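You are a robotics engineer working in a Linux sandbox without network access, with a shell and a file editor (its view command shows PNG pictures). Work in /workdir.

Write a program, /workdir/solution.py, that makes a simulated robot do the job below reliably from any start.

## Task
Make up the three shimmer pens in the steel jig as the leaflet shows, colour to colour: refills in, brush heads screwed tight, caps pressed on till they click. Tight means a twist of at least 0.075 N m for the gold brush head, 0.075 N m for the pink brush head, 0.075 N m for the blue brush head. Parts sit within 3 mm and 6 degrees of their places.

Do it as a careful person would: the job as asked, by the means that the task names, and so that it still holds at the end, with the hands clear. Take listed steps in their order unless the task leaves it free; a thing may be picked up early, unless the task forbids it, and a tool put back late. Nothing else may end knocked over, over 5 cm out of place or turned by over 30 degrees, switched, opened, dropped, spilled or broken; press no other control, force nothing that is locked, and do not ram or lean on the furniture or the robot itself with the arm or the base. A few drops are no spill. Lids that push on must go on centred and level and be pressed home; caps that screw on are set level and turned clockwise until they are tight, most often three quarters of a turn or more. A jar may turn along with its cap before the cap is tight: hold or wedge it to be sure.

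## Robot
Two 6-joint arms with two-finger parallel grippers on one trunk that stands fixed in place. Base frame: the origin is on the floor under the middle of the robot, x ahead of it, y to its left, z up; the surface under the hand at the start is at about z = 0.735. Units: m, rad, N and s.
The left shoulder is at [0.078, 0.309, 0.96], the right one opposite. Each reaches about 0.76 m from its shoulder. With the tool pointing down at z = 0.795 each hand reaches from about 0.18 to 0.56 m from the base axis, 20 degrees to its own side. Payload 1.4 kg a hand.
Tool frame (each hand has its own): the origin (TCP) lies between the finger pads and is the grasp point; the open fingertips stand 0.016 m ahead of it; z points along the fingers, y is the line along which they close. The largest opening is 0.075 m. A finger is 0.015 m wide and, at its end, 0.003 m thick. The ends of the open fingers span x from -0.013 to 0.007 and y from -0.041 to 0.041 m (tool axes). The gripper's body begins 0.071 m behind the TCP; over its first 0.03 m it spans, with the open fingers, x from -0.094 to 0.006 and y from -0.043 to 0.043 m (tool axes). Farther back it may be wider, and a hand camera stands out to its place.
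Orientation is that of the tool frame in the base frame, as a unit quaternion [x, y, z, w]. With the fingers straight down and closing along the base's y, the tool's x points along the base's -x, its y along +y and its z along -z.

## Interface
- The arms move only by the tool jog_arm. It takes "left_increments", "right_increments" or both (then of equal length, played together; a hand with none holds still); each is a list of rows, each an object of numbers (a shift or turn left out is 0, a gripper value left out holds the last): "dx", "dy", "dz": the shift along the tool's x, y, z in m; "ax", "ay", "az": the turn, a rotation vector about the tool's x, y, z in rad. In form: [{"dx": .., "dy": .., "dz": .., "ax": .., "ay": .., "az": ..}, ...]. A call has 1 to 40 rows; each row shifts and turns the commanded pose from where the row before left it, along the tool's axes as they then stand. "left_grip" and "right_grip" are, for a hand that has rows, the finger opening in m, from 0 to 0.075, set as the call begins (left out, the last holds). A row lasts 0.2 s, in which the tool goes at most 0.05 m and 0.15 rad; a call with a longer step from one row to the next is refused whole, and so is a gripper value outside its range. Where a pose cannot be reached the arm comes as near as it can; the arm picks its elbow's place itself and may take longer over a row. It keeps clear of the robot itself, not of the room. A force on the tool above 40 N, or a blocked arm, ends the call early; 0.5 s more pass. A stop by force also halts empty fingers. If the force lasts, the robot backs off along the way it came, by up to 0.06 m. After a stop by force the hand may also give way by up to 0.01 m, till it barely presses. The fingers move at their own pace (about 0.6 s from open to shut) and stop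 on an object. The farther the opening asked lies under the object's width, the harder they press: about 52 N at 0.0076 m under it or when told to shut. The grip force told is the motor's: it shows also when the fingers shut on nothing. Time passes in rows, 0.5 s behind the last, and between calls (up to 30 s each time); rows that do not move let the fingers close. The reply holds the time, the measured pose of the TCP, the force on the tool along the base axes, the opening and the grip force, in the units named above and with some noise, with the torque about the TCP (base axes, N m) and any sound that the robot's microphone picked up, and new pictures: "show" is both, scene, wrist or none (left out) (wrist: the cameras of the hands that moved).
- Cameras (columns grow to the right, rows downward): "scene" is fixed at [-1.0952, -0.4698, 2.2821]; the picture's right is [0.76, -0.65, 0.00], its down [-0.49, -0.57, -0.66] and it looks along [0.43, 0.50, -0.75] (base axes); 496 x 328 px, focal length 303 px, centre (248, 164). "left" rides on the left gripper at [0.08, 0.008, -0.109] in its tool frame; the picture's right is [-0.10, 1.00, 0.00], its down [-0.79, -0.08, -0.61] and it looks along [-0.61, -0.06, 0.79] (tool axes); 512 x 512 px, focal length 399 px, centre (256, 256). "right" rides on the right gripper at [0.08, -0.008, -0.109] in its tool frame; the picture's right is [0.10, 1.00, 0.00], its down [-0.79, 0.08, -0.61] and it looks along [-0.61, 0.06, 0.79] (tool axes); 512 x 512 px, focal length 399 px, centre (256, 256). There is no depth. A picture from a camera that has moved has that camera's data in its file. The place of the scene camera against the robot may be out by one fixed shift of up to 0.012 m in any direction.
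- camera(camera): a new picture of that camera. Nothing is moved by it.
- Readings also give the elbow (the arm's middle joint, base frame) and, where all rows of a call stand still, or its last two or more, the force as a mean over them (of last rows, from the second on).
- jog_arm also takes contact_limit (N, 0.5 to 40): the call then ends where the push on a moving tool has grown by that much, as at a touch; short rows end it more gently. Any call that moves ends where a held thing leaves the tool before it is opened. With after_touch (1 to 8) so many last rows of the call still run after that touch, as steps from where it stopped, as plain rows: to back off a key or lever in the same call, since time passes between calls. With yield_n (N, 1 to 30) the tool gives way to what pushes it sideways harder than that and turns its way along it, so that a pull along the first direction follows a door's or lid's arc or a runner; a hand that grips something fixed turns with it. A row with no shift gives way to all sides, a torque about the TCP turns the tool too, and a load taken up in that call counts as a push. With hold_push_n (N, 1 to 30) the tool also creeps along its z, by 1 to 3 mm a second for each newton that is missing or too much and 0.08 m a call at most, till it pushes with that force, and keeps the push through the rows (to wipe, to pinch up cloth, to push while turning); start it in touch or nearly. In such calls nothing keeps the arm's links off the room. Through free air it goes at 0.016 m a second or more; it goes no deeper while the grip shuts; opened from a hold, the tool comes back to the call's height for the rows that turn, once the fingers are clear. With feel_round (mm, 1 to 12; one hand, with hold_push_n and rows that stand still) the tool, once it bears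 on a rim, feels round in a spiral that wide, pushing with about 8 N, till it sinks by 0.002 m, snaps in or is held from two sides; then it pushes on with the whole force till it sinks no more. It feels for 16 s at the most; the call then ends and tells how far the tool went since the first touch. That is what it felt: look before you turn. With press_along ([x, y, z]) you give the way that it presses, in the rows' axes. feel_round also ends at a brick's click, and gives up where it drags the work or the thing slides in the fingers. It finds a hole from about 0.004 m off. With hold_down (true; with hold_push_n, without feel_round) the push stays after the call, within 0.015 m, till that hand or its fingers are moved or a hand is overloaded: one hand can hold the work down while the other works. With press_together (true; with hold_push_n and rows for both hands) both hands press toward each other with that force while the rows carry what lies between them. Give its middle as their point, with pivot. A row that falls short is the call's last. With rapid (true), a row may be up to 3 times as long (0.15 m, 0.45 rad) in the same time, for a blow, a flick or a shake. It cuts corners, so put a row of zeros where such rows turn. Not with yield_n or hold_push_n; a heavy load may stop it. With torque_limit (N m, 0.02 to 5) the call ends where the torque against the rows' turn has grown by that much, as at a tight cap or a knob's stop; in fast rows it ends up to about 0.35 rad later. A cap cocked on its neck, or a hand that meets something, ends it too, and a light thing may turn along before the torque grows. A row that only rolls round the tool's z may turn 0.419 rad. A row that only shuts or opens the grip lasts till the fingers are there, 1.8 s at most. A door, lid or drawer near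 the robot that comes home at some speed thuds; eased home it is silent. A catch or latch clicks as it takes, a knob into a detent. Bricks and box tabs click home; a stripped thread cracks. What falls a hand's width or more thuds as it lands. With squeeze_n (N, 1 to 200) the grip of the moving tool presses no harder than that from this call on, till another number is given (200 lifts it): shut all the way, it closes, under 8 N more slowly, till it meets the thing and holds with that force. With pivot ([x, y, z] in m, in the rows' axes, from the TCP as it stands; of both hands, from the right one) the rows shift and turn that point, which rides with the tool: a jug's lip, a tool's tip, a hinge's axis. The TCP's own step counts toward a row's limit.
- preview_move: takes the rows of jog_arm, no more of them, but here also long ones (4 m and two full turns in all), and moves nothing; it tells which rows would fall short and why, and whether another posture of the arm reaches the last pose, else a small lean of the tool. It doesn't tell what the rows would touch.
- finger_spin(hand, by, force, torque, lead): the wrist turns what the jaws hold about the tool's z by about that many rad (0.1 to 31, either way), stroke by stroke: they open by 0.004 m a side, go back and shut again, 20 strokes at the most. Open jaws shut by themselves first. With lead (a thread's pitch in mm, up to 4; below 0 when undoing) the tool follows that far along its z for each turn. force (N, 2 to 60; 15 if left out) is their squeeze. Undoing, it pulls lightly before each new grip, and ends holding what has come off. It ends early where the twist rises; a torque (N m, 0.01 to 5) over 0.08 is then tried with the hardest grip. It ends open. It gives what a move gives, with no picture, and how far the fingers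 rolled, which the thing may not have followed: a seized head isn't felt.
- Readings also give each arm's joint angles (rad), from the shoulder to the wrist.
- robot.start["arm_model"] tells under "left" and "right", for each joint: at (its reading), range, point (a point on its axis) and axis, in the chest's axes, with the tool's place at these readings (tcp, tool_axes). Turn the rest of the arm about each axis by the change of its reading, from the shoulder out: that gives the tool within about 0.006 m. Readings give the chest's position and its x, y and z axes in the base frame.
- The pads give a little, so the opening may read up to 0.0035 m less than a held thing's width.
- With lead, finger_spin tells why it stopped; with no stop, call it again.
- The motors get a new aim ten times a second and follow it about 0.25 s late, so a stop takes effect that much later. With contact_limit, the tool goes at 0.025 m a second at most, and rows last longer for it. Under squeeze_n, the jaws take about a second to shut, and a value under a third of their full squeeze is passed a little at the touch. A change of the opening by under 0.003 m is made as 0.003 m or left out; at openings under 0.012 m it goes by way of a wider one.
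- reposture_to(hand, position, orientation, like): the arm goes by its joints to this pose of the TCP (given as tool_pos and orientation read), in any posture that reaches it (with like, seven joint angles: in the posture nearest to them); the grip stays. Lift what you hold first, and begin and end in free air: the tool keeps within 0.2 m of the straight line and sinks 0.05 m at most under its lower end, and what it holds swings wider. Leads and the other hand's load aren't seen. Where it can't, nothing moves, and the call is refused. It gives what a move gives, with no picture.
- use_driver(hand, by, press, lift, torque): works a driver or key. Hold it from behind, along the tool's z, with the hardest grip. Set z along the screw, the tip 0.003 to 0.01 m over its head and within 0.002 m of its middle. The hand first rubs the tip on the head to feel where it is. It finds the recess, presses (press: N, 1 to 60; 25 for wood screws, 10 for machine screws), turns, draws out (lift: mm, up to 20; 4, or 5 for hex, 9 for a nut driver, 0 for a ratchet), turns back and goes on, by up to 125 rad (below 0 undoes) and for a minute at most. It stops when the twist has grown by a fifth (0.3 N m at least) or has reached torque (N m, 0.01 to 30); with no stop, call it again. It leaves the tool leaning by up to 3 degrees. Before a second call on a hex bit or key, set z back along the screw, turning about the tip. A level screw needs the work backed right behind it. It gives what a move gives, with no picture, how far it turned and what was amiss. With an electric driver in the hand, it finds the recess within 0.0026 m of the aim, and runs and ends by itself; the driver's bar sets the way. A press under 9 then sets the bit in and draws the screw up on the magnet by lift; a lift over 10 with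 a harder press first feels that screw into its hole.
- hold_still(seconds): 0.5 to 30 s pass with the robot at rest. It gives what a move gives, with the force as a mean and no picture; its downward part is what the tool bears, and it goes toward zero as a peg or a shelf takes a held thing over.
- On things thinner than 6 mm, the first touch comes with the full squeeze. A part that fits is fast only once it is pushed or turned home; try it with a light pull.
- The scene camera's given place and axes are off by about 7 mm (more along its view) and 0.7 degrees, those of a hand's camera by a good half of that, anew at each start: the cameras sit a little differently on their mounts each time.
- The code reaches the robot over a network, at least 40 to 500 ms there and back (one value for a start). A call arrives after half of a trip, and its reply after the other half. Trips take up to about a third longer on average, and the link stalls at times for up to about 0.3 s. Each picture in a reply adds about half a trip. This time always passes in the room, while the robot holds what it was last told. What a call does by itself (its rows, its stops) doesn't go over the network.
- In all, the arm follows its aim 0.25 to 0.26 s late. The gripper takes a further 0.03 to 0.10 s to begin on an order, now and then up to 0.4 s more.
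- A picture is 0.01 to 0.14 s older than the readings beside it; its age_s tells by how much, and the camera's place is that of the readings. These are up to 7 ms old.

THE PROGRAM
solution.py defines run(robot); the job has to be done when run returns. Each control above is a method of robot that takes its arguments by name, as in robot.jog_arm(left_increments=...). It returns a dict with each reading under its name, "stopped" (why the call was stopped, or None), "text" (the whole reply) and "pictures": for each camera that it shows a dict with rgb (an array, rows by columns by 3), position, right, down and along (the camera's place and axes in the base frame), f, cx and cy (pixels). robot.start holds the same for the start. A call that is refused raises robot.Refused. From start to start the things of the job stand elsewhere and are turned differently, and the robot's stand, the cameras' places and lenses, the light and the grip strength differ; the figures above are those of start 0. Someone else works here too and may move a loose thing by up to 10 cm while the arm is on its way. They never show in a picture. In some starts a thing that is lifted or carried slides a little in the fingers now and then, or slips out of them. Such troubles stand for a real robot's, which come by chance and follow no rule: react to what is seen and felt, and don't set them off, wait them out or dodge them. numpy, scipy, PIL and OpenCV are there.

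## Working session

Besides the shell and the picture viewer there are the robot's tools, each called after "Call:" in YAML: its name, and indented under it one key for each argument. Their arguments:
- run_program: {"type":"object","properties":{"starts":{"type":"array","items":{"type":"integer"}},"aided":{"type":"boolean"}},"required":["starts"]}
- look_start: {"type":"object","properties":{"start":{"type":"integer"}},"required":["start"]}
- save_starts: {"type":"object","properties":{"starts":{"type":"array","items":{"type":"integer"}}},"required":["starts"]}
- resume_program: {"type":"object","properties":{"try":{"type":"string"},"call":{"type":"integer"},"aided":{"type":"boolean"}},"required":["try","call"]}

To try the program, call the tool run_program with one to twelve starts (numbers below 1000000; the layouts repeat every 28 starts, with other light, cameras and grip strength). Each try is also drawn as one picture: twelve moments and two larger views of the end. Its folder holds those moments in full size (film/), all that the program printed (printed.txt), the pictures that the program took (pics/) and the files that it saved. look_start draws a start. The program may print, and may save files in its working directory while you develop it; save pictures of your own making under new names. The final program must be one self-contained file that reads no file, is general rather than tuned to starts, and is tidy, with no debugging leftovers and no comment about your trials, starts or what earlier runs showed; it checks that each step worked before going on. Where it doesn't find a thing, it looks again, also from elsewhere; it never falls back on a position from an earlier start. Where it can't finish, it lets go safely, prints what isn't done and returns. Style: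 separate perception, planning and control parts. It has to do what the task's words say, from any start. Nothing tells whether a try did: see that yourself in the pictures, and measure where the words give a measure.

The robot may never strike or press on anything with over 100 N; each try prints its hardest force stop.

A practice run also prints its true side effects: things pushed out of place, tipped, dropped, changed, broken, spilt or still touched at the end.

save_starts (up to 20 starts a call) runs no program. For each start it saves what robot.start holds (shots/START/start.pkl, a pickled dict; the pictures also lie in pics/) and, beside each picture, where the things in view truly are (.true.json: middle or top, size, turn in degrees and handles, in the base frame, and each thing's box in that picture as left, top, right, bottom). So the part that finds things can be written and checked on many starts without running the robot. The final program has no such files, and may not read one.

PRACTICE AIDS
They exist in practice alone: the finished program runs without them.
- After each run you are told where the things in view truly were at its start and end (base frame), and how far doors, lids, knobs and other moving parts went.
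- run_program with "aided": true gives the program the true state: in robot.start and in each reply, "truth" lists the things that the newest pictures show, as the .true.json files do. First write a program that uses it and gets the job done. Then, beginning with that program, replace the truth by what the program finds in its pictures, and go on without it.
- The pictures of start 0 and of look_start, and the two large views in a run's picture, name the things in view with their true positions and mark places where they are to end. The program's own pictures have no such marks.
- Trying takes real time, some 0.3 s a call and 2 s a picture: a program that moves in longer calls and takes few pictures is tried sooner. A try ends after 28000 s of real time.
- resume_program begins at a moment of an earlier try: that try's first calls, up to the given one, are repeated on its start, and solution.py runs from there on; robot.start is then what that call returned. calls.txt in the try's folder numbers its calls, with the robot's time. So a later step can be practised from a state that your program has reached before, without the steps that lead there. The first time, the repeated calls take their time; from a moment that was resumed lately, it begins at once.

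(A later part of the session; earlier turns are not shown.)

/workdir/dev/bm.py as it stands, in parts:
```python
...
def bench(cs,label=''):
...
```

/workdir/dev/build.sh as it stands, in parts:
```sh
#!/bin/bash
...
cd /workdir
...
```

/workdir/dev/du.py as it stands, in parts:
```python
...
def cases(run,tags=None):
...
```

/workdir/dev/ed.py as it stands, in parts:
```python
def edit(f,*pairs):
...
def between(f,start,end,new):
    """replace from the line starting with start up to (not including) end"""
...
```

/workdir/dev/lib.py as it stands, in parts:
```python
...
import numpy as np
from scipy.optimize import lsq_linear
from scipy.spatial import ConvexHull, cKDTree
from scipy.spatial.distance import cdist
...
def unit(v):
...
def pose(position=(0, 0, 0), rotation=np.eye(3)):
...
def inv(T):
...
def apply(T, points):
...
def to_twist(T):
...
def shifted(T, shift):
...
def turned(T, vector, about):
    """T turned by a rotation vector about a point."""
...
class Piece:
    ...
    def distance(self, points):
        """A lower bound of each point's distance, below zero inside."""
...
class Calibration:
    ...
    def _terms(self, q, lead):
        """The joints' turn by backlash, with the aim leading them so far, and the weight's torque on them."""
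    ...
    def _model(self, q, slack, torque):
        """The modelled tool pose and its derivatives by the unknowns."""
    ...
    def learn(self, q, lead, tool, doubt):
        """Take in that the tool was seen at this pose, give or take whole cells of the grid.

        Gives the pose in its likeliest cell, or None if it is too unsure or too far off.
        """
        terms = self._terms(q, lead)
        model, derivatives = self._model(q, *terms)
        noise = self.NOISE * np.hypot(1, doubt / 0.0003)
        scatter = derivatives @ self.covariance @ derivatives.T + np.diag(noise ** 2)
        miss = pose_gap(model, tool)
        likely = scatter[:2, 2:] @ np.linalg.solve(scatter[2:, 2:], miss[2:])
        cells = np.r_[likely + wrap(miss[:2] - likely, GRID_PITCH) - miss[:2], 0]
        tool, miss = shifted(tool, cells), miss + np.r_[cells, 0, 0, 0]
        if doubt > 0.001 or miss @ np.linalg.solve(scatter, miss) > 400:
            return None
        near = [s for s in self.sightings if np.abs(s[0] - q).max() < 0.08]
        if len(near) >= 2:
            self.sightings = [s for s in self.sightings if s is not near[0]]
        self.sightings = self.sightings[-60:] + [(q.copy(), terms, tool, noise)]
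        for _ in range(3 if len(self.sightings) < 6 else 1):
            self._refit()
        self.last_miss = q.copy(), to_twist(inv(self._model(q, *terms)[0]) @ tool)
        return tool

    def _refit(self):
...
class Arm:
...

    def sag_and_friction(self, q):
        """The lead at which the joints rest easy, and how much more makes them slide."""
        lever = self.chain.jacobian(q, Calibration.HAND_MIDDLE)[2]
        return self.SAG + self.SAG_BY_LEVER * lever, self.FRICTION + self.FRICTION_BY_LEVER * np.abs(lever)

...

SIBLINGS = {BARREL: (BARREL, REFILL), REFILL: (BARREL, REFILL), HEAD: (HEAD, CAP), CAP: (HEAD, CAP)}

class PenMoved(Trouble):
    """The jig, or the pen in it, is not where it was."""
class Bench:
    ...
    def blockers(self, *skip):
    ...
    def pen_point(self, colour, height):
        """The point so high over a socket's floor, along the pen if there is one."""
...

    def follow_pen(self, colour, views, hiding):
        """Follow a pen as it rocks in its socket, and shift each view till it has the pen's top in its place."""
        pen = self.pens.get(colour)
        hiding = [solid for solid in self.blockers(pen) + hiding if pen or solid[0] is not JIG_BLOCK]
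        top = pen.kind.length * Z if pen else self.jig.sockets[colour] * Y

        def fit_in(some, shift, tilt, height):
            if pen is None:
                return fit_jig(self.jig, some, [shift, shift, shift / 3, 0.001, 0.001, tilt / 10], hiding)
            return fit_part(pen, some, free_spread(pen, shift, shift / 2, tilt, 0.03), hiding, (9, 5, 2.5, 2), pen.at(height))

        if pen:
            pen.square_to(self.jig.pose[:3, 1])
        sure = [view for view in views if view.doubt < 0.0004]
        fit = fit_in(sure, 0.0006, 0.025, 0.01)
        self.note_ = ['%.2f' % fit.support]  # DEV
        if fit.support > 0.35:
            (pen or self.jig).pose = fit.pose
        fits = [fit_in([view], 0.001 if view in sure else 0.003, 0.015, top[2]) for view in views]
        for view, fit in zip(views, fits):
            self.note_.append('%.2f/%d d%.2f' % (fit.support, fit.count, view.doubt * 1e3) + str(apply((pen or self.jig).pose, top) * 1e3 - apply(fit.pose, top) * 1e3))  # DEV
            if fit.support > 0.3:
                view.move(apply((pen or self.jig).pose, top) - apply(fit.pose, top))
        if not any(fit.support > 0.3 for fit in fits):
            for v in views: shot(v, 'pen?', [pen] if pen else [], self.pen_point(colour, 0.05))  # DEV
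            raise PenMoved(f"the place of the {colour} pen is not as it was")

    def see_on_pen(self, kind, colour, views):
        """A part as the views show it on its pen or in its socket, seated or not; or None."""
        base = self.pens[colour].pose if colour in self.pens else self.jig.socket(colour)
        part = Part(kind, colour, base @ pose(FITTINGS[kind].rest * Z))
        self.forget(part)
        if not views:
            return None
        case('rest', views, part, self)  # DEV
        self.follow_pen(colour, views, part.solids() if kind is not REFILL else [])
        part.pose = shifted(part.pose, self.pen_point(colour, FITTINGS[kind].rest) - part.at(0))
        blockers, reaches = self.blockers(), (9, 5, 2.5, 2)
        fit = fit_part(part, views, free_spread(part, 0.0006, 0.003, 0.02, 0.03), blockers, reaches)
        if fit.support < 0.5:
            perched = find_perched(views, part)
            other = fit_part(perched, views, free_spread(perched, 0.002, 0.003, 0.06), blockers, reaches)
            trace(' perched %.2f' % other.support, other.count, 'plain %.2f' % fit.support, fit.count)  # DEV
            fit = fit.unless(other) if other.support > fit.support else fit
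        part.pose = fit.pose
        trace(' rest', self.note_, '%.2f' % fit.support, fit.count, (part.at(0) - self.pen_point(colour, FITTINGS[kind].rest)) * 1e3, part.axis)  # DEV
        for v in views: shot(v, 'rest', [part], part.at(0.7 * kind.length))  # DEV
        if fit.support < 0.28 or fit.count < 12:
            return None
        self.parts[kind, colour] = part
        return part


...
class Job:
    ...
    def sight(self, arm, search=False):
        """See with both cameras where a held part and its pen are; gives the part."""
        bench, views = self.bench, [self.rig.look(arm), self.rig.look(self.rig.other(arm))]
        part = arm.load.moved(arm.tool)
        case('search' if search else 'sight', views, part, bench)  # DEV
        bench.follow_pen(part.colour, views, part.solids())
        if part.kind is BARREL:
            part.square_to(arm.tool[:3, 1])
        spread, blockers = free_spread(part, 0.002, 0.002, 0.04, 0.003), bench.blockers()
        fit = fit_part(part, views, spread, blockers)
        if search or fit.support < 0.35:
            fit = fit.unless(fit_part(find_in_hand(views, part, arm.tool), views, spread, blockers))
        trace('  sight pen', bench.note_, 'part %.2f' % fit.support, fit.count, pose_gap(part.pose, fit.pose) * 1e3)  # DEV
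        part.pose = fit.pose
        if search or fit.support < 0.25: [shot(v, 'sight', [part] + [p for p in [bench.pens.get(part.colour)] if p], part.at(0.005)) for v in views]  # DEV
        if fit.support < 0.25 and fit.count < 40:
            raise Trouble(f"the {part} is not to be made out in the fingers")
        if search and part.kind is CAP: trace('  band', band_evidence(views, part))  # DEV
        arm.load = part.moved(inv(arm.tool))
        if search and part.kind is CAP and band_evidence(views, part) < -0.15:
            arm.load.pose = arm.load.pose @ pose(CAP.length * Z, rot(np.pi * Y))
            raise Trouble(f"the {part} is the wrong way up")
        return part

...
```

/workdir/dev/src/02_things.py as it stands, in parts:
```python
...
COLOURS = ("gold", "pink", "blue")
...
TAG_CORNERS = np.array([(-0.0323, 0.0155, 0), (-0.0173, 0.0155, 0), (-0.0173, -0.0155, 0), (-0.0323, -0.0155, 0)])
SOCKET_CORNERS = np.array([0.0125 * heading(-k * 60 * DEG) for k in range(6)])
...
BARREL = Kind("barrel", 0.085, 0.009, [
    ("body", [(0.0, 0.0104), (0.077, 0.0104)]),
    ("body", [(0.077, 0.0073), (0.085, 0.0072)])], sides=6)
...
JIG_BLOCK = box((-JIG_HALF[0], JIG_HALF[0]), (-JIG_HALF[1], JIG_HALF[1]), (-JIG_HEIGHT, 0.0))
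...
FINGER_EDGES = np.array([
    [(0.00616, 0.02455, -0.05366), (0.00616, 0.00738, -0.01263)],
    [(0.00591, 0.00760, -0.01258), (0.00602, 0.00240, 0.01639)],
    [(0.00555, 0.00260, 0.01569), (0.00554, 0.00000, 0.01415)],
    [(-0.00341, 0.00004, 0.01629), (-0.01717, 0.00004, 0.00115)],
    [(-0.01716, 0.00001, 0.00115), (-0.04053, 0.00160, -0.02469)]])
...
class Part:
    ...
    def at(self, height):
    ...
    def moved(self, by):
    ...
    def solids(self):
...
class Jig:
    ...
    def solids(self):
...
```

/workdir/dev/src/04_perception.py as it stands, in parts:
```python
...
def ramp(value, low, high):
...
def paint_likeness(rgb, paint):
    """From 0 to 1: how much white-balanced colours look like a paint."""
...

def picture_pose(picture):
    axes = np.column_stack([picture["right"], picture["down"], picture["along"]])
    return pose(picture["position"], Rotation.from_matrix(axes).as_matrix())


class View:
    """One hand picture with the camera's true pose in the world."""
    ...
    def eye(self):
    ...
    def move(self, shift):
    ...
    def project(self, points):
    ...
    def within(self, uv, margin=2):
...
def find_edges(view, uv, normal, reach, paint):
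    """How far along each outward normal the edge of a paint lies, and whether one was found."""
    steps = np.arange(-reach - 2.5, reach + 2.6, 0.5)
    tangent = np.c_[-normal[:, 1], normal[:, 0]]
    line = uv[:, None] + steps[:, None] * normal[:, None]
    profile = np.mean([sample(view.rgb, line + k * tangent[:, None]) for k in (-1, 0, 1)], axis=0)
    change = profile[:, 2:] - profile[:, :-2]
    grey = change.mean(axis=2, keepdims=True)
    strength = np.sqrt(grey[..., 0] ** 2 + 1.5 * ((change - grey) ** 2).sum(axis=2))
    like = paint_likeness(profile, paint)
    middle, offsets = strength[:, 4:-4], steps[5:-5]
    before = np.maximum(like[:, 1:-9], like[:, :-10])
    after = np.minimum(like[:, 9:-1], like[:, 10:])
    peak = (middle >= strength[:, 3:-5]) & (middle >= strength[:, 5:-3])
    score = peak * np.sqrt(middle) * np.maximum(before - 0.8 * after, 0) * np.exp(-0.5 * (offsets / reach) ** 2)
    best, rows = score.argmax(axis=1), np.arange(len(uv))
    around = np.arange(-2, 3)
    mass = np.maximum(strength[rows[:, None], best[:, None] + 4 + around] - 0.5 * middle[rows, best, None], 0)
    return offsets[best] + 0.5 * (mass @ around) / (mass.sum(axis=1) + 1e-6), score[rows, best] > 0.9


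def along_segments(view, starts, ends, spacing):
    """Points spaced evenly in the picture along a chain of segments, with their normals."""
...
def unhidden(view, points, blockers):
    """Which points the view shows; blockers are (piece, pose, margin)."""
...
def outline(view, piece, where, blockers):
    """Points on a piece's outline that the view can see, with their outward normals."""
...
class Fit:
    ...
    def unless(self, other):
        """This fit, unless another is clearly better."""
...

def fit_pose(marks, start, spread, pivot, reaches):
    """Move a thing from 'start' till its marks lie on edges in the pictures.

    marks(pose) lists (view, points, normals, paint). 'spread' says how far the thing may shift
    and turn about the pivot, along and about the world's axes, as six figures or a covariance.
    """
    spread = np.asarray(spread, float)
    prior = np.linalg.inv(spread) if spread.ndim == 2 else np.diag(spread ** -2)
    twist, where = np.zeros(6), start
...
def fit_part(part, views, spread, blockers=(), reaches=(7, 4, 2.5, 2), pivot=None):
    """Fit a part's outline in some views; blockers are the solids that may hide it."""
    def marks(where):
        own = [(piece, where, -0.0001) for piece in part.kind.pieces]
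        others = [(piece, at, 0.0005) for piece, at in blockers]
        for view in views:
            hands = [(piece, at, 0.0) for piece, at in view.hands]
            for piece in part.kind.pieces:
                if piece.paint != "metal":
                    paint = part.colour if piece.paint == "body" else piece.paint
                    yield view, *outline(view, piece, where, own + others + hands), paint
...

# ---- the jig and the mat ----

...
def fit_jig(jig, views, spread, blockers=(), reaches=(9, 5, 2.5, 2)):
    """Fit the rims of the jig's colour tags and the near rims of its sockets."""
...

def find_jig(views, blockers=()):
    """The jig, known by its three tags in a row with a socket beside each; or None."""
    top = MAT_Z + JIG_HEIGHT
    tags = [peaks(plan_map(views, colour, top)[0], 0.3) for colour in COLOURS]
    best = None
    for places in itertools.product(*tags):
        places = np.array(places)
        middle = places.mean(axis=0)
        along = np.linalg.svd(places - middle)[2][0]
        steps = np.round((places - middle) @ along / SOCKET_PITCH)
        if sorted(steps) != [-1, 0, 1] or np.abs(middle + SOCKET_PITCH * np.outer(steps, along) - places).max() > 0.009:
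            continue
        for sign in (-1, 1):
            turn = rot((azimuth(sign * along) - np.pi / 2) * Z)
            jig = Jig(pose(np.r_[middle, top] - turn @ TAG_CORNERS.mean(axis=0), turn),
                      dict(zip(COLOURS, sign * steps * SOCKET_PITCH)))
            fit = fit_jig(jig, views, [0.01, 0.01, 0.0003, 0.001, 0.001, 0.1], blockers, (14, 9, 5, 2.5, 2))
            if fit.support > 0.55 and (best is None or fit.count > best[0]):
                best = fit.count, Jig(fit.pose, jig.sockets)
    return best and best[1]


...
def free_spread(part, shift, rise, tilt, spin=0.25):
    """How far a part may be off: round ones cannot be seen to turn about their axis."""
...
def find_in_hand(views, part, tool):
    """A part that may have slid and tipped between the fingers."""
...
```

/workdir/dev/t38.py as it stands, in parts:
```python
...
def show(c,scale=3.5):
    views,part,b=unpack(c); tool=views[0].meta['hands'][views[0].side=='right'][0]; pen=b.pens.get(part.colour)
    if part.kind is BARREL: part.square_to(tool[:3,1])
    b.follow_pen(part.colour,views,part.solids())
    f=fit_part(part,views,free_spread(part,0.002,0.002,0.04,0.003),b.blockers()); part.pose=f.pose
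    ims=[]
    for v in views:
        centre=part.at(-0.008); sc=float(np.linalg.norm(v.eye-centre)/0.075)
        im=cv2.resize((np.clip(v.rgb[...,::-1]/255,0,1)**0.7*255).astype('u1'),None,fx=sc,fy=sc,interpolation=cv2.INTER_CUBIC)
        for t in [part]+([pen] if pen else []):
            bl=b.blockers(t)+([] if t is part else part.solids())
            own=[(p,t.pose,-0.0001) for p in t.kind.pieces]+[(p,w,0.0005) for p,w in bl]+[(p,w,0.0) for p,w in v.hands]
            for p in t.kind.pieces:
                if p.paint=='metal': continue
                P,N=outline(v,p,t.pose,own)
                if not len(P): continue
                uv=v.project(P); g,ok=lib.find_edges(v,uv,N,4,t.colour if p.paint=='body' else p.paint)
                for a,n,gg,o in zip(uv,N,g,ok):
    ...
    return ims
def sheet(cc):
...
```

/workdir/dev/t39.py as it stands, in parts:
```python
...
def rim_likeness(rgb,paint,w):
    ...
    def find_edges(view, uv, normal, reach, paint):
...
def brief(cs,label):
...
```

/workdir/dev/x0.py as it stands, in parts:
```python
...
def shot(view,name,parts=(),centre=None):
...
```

```bash
cd /workdir/dev; python3 - <<'E'
from ed import *
edit('04',('''def picture_pose(picture):''','''def rim_likeness(rgb, paint):
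    """The same at a part's outline, where the gloss takes much of the gold away."""
    like = paint_likeness(rgb, paint)
    if paint != "gold":
        return like
    r, g, b = np.moveaxis(rgb, -1, 0) / (rgb.max(axis=-1) + 6)
    return 0.4 * like + 0.6 * ramp(g - b, 0.15, 0.27) * ramp(r - g, -0.06, 0.03) * ramp(rgb.max(axis=-1), 16, 34)


def picture_pose(picture):'''),
('''    """How far along each outward normal the edge of a paint lies, and whether one was found."""''',
'''    """How far along each outward normal the edge of a paint lies, and whether one was found.

    Within a short reach a strong edge of any colour will do.
    """'''),
('for k in (-1, 0, 1)], axis=0)\n    change','for k in range(-2, 3)], axis=0)\n    change'),
('    like = paint_likeness(profile, paint)\n','    like = rim_likeness(profile, paint)\n'),
('''    score = peak * np.sqrt(middle) * np.maximum(before - 0.8 * after, 0) * np.exp(-0.5 * (offsets / reach) ** 2)
''','''    anyhow = 0.33 * (reach < 3 and paint in COLOURS + ("white",))
    fitting = anyhow + (1 - anyhow) * np.maximum(before - 0.85 * after, 0)
    score = peak * np.sqrt(middle) * fitting * np.exp(-0.5 * (offsets / reach) ** 2)
'''))
edit('03',('''        self.last_miss = q.copy(), to_twist(inv(self._model(q, *terms)[0]) @ tool)
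        return tool
''','''        self.pin(q, lead, tool)
        return tool

    def pin(self, q, lead, tool):
        """Have the model give this very pose at these readings."""
        self.last_miss = q.copy(), to_twist(inv(self._model(q, *self._terms(q, lead))[0]) @ tool)
'''))
between('08','    def follow_pen(','    def see_on_pen(','''    def follow_pen(self, colour, views, hiding):
        """Follow a pen as it rocks in its socket, and shift each view sideways till it has the pen's
        top in its place. Gives which of the views show the pen."""
        pen = self.pens.get(colour)
        hiding = [solid for solid in self.blockers(pen) + hiding if pen or solid[0] is not JIG_BLOCK]
        thing, top = (pen, pen.kind.length * Z) if pen else (self.jig, self.jig.sockets[colour] * Y)
        if pen:
            pen.pose = pose(pen.at(0), self.jig.pose[:3, :3])

        def fit_in(some, shifts, tilt, height):
            turns = np.diag([tilt, tilt, 0.03] if pen else [0.001, 0.001, tilt / 10]) ** 2
            spread = block_diag(shifts, turns)
            if pen is None:
                return fit_jig(self.jig, some, spread, hiding)
            return fit_part(pen, some, spread, hiding, (12, 7, 4, 2.5, 2), pen.at(height))

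        sure = [view for view in views if view.doubt < 0.0004]
        fit = fit_in(sure, np.diag([0.0005, 0.0005, 0.0002]) ** 2, 0.015, 0.01)
        self.note_ = ['%.2f' % fit.support]  # DEV
        if fit.support > SHOWN:
            thing.pose = fit.pose
        shown = []
        for view in views:
            sight = unit(apply(thing.pose, top) - view.eye)
            sideways = (np.eye(3) - 0.99 * np.outer(sight, sight)) * (0.001 if view in sure else 0.003) ** 2
            fit = fit_in([view], sideways, 0.015, top[2])
            self.note_.append('%.2f/%d d%.2f' % (fit.support, fit.count, view.doubt * 1e3) + str(apply(thing.pose, top) * 1e3 - apply(fit.pose, top) * 1e3))  # DEV
            shown.append(fit.support > SHOWN)
            if shown[-1]:
                view.move(apply(thing.pose, top) - apply(fit.pose, top))
        if not any(shown):
            for v in views: shot(v, 'pen?', [pen] if pen else [], self.pen_point(colour, 0.05))  # DEV
            raise PenMoved(f"the place of the {colour} pen is not as it was")
        return shown

''')
edit('08',('SIBLINGS = {','SHOWN = 0.5\nSIBLINGS = {'))
edit('01',('from scipy.optimize import lsq_linear\n','from scipy.linalg import block_diag\n'))
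edit('09',('''        bench.follow_pen(part.colour, views, part.solids())
        if part.kind is BARREL:
''','''        bench.follow_pen(part.colour, views, part.solids())
        arm.stands_as(views[0])
        part = arm.load.moved(arm.tool)
        if part.kind is BARREL:
'''),('        fit = fit_part(part, views, spread, blockers)\n        if search','        fit = fit_part(part, views, spread, blockers, (10, 6, 4, 2.5, 2))\n        if search'))
edit('07',('''    def sag_and_friction(self, q):''','''    def stands_as(self, view):
        """Take the tool to be where its own camera's newest view has been placed."""
        self.calibration.pin(self.q, self.aim - self.q, view.camera @ inv(self.mount))

    def sag_and_friction(self, q):'''))
edit('/workdir/dev/bm.py',('''        f=fit_part(part,views,free_spread(part,0.002,0.002,0.04,0.003),b.blockers())''','''        part.pose=shifted(part.pose,rng.normal(0,0.0005,3))
        f=fit_part(part,views,free_spread(part,0.002,0.002,0.04,0.003),b.blockers(),(10,6,4,2.5,2))'''))
E
grep -n lsq_linear src/*; ./build.sh dev/x0.py
cat > t40.py <<'E'
from t39 import *
import t38
cs,R=pickle.load(open('/tmp/bm0.pkl','rb')); cs=[c for c in cs if not (c['part'][:2]==('cap','blue') and c['run'][-1] in '59') and not (c['run'].endswith('12') and c['call']>280)]
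R=brief(cs,'')
d=[np.linalg.norm(r[0,5:7]-r[1,5:7]) for r in R]; o=np.argsort(d)[::-1][:10]
for i in o: print(cs[i]['run'][-7:],cs[i]['call'],cs[i]['part'][:2],round(d[i],2),[ '%.2f'%(v['doubt']*1e3) for v in cs[i]['views']],R[i][0],R[i][1])
E
export OMP_NUM_THREADS=1 OPENBLAS_NUM_THREADS=1; time python3 t40.py
```

```text
  gba 0.92 0.92 0.86 rep 0.08/0.20 | gbr 0.83 0.90 0.81 rep 0.27/0.85 | pba 0.85 0.93 0.88 rep 0.03/0.07 | bba 0.78 0.92 0.88 rep 0.07/0.17 | bbr 0.86 0.89 0.83 rep 0.04/0.07 | 
_start1 514 ('brush head', 'gold') 2.28 ['inf', '0.30'] [  0.93   0.8    0.94   0.77 151.     0.25  -0.16  13.67] [ 0.93  0.81  0.94  0.46 96.    0.12  2.11 15.51]
_start8 708 ('brush head', 'gold') 1.76 ['0.34', '0.40'] [  0.77   0.77   0.91   0.77 160.     1.96   1.78  14.25] [  0.74   0.74   0.9    0.78 163.     3.43   2.74  14.52]
_start8 755 ('brush head', 'gold') 0.95 ['0.33', '0.40'] [  0.9    0.89   0.85   0.68 143.    -0.6   -0.55   4.27] [  0.9    0.9    0.85   0.68 153.     0.17   0.02   3.68]
_start6 526 ('brush head', 'gold') 0.7 ['0.38', '0.43'] [  0.81   0.82   0.91   0.71 146.    -2.19  -1.26  11.44] [  0.82   0.79   0.92   0.76 157.    -2.77  -1.65  11.66]
_start6 241 ('barrel', 'gold') 0.52 ['0.14', '0.30'] [  0.98   0.97   1.     0.77 186.     1.26   0.53   5.99] [  0.98   0.97   1.     0.8  196.     1.77   0.58   5.18]
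_start7 395 ('refill', 'gold') 0.29 ['0.21', '0.33'] [  0.86   0.87   0.87   0.89 193.     1.62   0.76   3.13] [  0.87   0.88   0.84   0.88 188.     1.4    0.57   5.77]
_start9 265 ('refill', 'blue') 0.28 ['0.24', '0.29'] [  0.75   0.73   0.88   0.89 204.     0.4   -0.67   3.37] [  0.74   0.71   0.88   0.89 202.     0.19  -0.48   4.48]
_start1 346 ('refill', 'gold') 0.21 ['0.22', '0.68'] [  0.86   0.86   0.96   0.9  213.    -0.52  -1.16   2.83] [  0.84   0.86   0.96   0.86 204.    -0.48  -0.96   2.81]
_start7 231 ('barrel', 'gold') 0.19 ['0.09', '0.33'] [  0.97   0.97   1.     0.95 262.     1.43   1.7    0.76] [  0.96   0.94   1.     0.96 262.     1.51   1.52   0.88]
_start7 288 ('refill', 'blue') 0.18 ['0.33', '0.51'] [  0.75   0.69   0.88   0.88 249.     2.04  -0.12   3.99] [  0.75   0.75   0.89   0.89 252.     1.89  -0.02   4.06]
real	0m33.634s
user	1m4.203s
sys	0m0.487s
```

```bash
cd /workdir/dev; cat > t41.py <<'E'
from t38 import *
import t38
def get(run,call): return [c for c in cases(f'/workdir/runs/{run}') if c['call']==call][0]
a=sys.argv[1:]; sheet([get(a[i],int(a[i+1])) for i in range(0,len(a),2)])
E
sed -i 's/g,ok=lib.find_edges(v,uv,N,4,/g,ok=lib.find_edges(v,uv,N,2.5,/; s/b.blockers()); part.pose=f.pose/b.blockers(),(10,6,4,2.5,2)); part.pose=f.pose; print(c["call"],b.note_,f.support,(part.at(0)-b.pen_point(part.colour,FITTINGS[part.kind].mouths[-1][0]))*1e3,part.axis)/; s/centre=part.at(-0.008); sc=float(np.linalg.norm(v.eye-centre)\/0.075)/centre=part.at(0.008); sc=float(np.linalg.norm(v.eye-centre)\/0.06)/' t38.py; python3 t41.py 031_start8 708 031_start8 784 031_start8 868 031_start12 755 031_start12 763 031_start7 787
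```

```text
708 ['0.77', '0.76/155 d0.34[-0.01 -0.02 -0.14]', '0.93/96 d0.40[ 0.35 -0.37  0.92]'] 0.6985645933014354 [ 1.58  1.5  14.3 ] [-0.03 -0.    1.  ]
784 ['0.98', '0.96/150 d0.35[-0.07 -0.06 -1.49]', '0.90/61 d0.42[-0.13 -0.44  0.94]'] 0.6965174129353234 [ 1.76  2.43 -2.8 ] [-0.03 -0.02  1.  ]
868 ['0.96', '0.99/154 d0.35[-0.02  0.   -0.26]', '0.91/62 d0.42[-0.41 -0.56  1.13]'] 0.7677725118483413 [ 0.7   1.17 -1.84] [-0.04 -0.03  1.  ]
755 ['0.00', '0.87/185 d0.67[ 0.   -0.05 -0.19]', '0.82/81 d0.46[ 0.14 -0.04  0.21]'] 0.8028169014084507 [ 0.69  8.91 14.12] [-0.03 -0.04  1.  ]
763 ['0.00', '0.80/174 d0.79[ 0.1  -0.7  -0.89]', '0.79/75 d0.48[-3.14 -0.29 -0.05]'] 0.6741071428571429 [ 0.84  8.51 10.57] [-0.02 -0.02  1.  ]
787 ['0.00', '0.96/170 dinf[ 0.04  0.16 -0.73]', '0.89/56 dinf[-0.75  0.61 -1.84]'] 0.8169642857142857 [ 2.86  2.   -2.05] [0.   0.01 1.  ]
```

View /tmp/v.jpg

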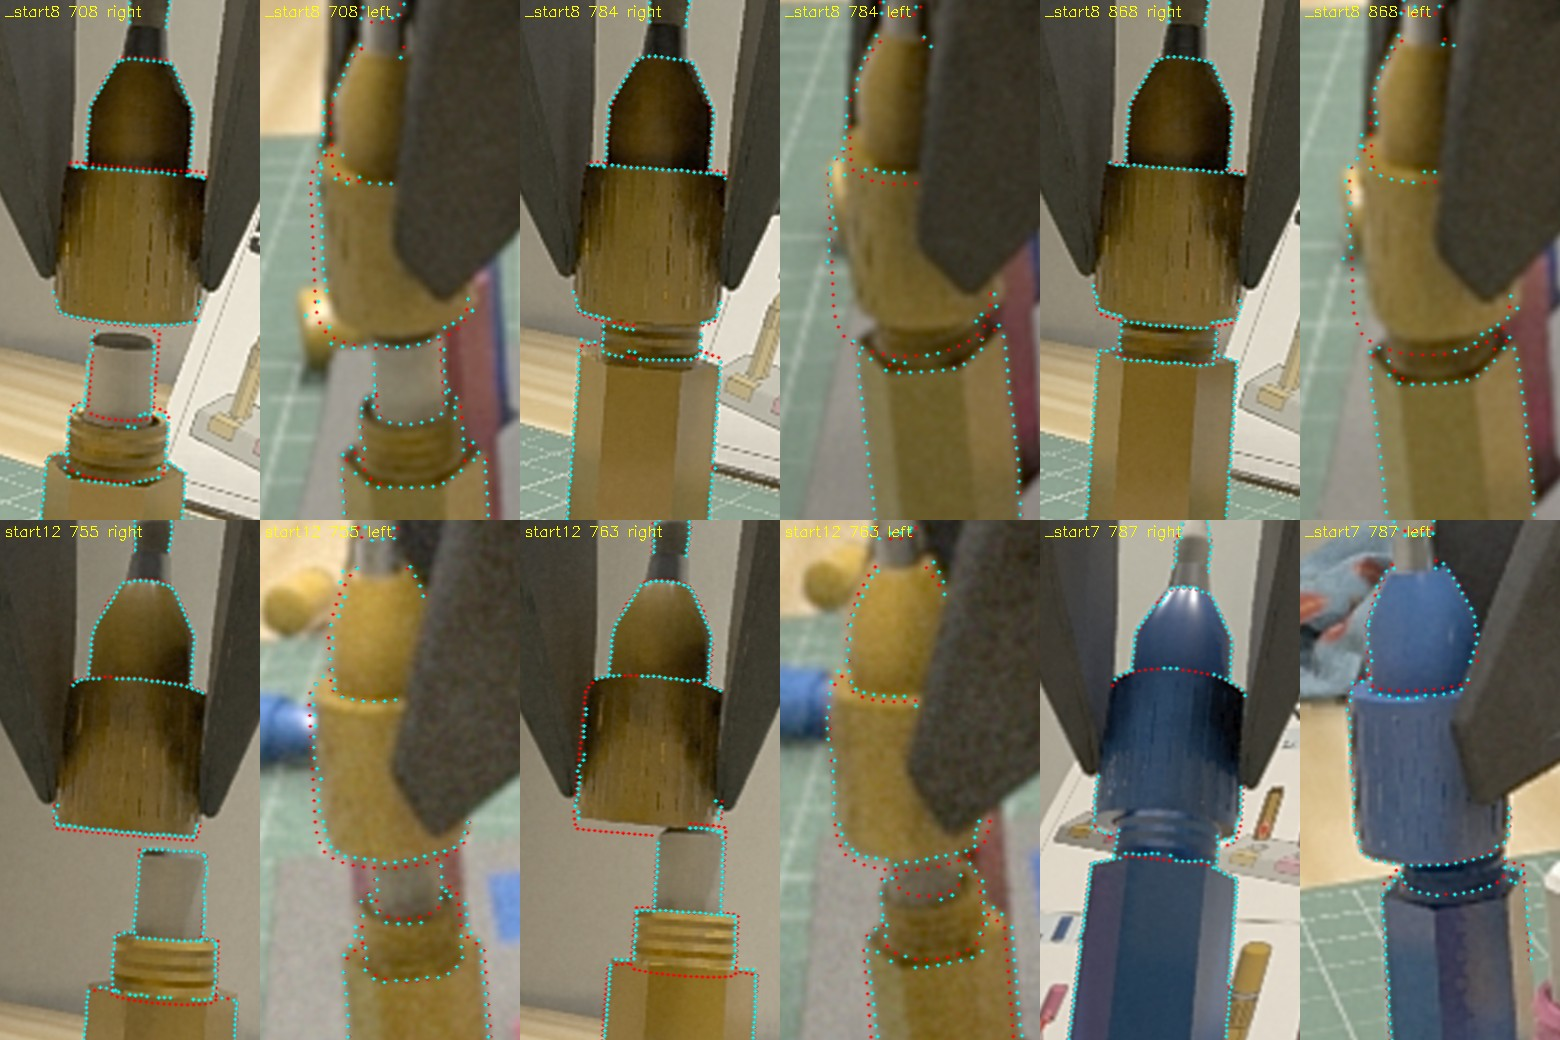

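```bash
cd /workdir/dev; python3 - <<'E'
from ed import *
between('04','def fit_pose(','# ---- the jig and the mat','''def fit_pose(marks, views, start, spread, pivot, reaches, zoom=1e-5):
    """Move a thing from 'start' till its marks lie on edges in the views.

    marks(view, pose) lists (points, normals, paint). 'spread' says how far the thing may shift and
    turn about the pivot, along and about the world's axes, as six figures or a covariance. In each
    view it may look bolder by a little and larger by a share of 'zoom', which then tells no distance.
    """
    spread = np.asarray(spread, float)
    prior = block_diag(np.linalg.inv(spread) if spread.ndim == 2 else np.diag(spread ** -2),
                       np.diag(np.tile([0.12, zoom], len(views)) ** -2))
    state, where = np.zeros(len(prior)), start
    support = count = 0
    for reach in reaches:
        rows, gaps, asked = [], [], 0
        for view, own, (bold, size) in zip(views, np.eye(len(views)), state[6:].reshape(-1, 2)):
            for points, normals, paint in marks(view, where):
                asked += len(points)
                if not len(points):
                    continue
                uv = view.project(points)
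                swell = np.c_[np.ones(len(uv)), (normals * (uv - view.project(pivot + state[:3]))).sum(axis=1)]
                gap, found = find_edges(view, uv + normals * (swell @ (bold, size))[:, None], normals, reach, paint)
                local = (points - view.eye) @ view.camera[:3, :3]
                pull = np.c_[normals, -(normals * local[:, :2]).sum(axis=1) / local[:, 2]]
                pull = (pull * view.focal / local[:, 2:]) @ view.camera[:3, :3].T
                rows.append(np.c_[pull, np.cross(points - pivot - state[:3], pull), np.kron(own, swell)][found])
                gaps.append(gap[found])
        if sum(map(len, gaps)) < 8:
            return Fit(start, 0.0, 0)
        rows, gaps, step = np.vstack(rows), np.concatenate(gaps), np.zeros(len(state))
        for scale in (reach, reach / 2, max(reach / 4, 0.5), max(reach / 6, 0.5)):
            weighted = rows.T * (1 + ((gaps - rows @ step) / scale) ** 2) ** -2 / 0.8 ** 2
            step = np.linalg.solve(weighted @ rows + prior, weighted @ gaps - prior @ state)
        state = state + step
        where = shifted(turned(start, state[3:6], pivot), state[:3])
        count = int((np.abs(gaps - rows @ step) < 1.0).sum())
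        support = count / asked
    return Fit(where, support, count)


def fit_part(part, views, spread, blockers=(), reaches=(7, 4, 2.5, 2), pivot=None):
    """Fit a part's outline in some views; blockers are the solids that may hide it."""
    def marks(view, where):
        hiding = ([(piece, where, -0.0001) for piece in part.kind.pieces] + [(*solid, 0.0005) for solid in blockers]
                  + [(*solid, 0.0) for solid in view.hands])
        for piece in part.kind.pieces:
            yield *outline(view, piece, where, hiding), part.colour if piece.paint == "body" else piece.paint
    return fit_pose(marks, views, part.pose, spread, part.middle if pivot is None else pivot, reaches, 0.012)


def fit_mount(shots, mount):
    """The camera's pose in the tool frame, from (picture, opening) pairs that show bare fingers."""
    openings = {View(picture, mount): opening for picture, opening in shots}

    def marks(view, where):
        for sign in (-1, 1):
            for edge in apply(where, (FINGER_EDGES + openings[view] / 2 * Y) * (1, sign, 1)):
                margin = 0.12 * (edge[1] - edge[0])
                points, normals = along_segments(view, edge[:1] + margin, edge[1:] - margin, 2.0)
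                seen = view.within(view.project(points), 12)
                yield points[seen], -sign * normals[seen], "black"
    fit = fit_pose(marks, list(openings), np.eye(4), [0.004] * 3 + [0.006] * 3, mount[:3, 3], (24, 14, 8, 4, 2.5, 2))
    return inv(fit.pose) @ mount, fit.support


''')
between('04','''    def marks(where):
        for view in views:
            hiding = [(*solid, 0.001)''','def find_jig(','''    def marks(view, where):
        hiding = [(*solid, 0.001) for solid in list(blockers) + view.hands]
        for colour, y in jig.sockets.items():
            tag, rim = apply(where, TAG_CORNERS + y * Y), apply(where, SOCKET_CORNERS + y * Y)
            after = np.roll(rim, -1, axis=0)
            near = unit(rim + after - 2 * rim.mean(axis=0)) @ unit(view.eye - rim[0]) > 0.2
            for starts, ends, paint in ((tag[:-1], tag[1:], colour), (rim[near], after[near], "dark")):
                points, normals = along_segments(view, starts, ends, 2.5)
                seen = unhidden(view, points, hiding)
                yield points[seen], normals[seen], paint
    return fit_pose(marks, views, jig.pose, spread, jig.pose[:3, 3], reaches)


''')
edit('04',('''paint in COLOURS + ("white",))''','''paint not in ("dark", "black"))'''))
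edit('09',('fit = fit_part(part, views, spread, blockers, (10, 6, 4, 2.5, 2))','fit = fit_part(part, views, spread, blockers, (10, 6, 4, 2.5, 2), part.at(0))'),
 ('''free_spread(part, 0.002, 0.002, 0.04, 0.003)''','''free_spread(part, 0.0025, 0.002, 0.04, 0.003)'''),
('''            fit = fit.unless(fit_part(find_in_hand(views, part, arm.tool), views, spread, blockers))''','''            slid = find_in_hand(views, part, arm.tool)
            fit = fit.unless(fit_part(slid, views, spread, blockers, pivot=slid.at(0)))'''))
E
sed -i 's/(10,6,4,2.5,2))/(10,6,4,2.5,2),part.at(0))/' bm.py t38.py; sed -i "/if p.paint=='metal': continue/d" t38.py
./build.sh dev/x0.py; export OMP_NUM_THREADS=1 OPENBLAS_NUM_THREADS=1; time python3 t40.py;  python3 t41.py 031_start8 708 031_start8 784 031_start8 868 031_start1 514 031_start6 526 031_start7 787
```

```text
  gba 0.92 0.91 0.88 rep 0.30/0.37 | gbr 0.81 0.90 0.85 rep 0.22/0.35 | pba 0.85 0.92 0.91 rep 0.04/0.07 | bba 0.78 0.92 0.92 rep 0.04/0.08 | bbr 0.85 0.90 0.85 rep 0.05/0.09 | 
_start1 392 ('refill', 'gold') 2.67 ['0.22', '0.69'] [  0.83   0.83   0.88   0.8  185.     2.33  -5.51   3.29] [  0.86   0.83   0.87   0.72 171.     3.66  -3.18  -0.2 ]
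_start1 514 ('brush head', 'gold') 2.66 ['inf', '0.30'] [  0.91   0.84   0.94   0.81 177.     0.7    0.04  13.59] [  0.91   0.84   0.95   0.52 120.     0.26   2.66  15.51]
_start1 346 ('refill', 'gold') 2.63 ['0.22', '0.68'] [  0.85   0.85   0.96   0.96 223.    -0.41  -1.25   4.06] [  0.85   0.86   0.97   0.64 165.     0.78   1.1    1.44]
start11 523 ('brush head', 'gold') 0.42 ['0.71', '0.28'] [  0.9    0.81   0.91   0.88 202.     1.56  -0.2   16.29] [  0.91   0.81   0.91   0.9  205.     1.18  -0.37  16.23]
_start6 241 ('barrel', 'gold') 0.37 ['0.14', '0.30'] [  0.98   0.97   1.     0.77 188.     1.22   0.53   6.04] [  0.98   0.97   1.     0.76 187.     1.58   0.58   5.44]
_start2 216 ('barrel', 'gold') 0.35 ['0.12', '0.29'] [  0.99   0.99   1.     0.73 187.     2.04  -0.07   4.61] [  0.99   0.99   1.     0.82 213.     2.39  -0.08   4.01]
_start6 526 ('brush head', 'gold') 0.35 ['0.38', '0.43'] [  0.82   0.84   0.89   0.79 183.    -2.24  -1.04  12.01] [  0.8    0.81   0.89   0.78 182.    -2.53  -1.24  12.12]
_start1 1506 ('cap', 'gold') 0.35 ['inf', '0.52'] [  0.     0.87   0.77   0.91 222.     0.12   3.13  28.44] [  0.     0.87   0.76   0.93 250.    -0.12   2.87  28.28]
_start1 568 ('brush head', 'gold') 0.24 ['inf', '0.30'] [  0.88   0.74   0.89   0.89 197.     2.75   4.58  11.9 ] [  0.88   0.74   0.91   0.87 194.     2.94   4.72  11.97]
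_start6 476 ('brush head', 'gold') 0.17 ['0.49', '0.42'] [  0.     0.81   0.92   0.71 166.    -0.7    2.71  14.26] [  0.     0.82   0.92   0.68 159.    -0.85   2.62  14.25]
708 ['0.79', '0.80/164 d0.34[-0.03 -0.04 -0.31]', '0.91/96 d0.40[ 0.17 -0.4   0.93]'] 0.8181818181818182 [ 0.12  0.4  14.32] [-0.    0.01  1.  ]
784 ['0.94', '0.96/150 d0.35[-0.06 -0.03 -1.31]', '0.91/63 d0.42[ 1.09 -0.12  0.55]'] 0.7016806722689075 [ 1.3   2.12 -2.31] [-0.03 -0.02  1.  ]
868 ['0.98', '0.99/154 d0.35[-0.02  0.   -0.48]', '0.91/62 d0.42[-0.58 -0.51  0.97]'] 0.7615062761506276 [ 0.33  0.94 -1.72] [-0.04 -0.04  1.  ]
514 ['0.91', '0.84/181 dinf[ 0.55 -0.68 -1.38]', '0.94/110 d0.30[ 0.04 -0.03  0.13]'] 0.5714285714285714 [ 0.48  3.3  14.38] [-0.02 -0.06  1.  ]
526 ['0.81', '0.83/162 d0.38[0.04 0.01 0.43]', '0.89/83 d0.43[ 0.   -0.44  0.95]'] 0.7801724137931034 [-2.53 -1.25 12.04] [0.01 0.01 1.  ]
787 ['0.00', '0.97/171 dinf[ 0.08  0.18 -0.6 ]', '0.61/43 dinf[-0.86  0.4  -0.82]'] 0.88 [ 2.91  2.12 -1.22] [0.   0.01 1.  ]
real	0m21.234s
user	0m40.538s
sys	0m0.348s
```

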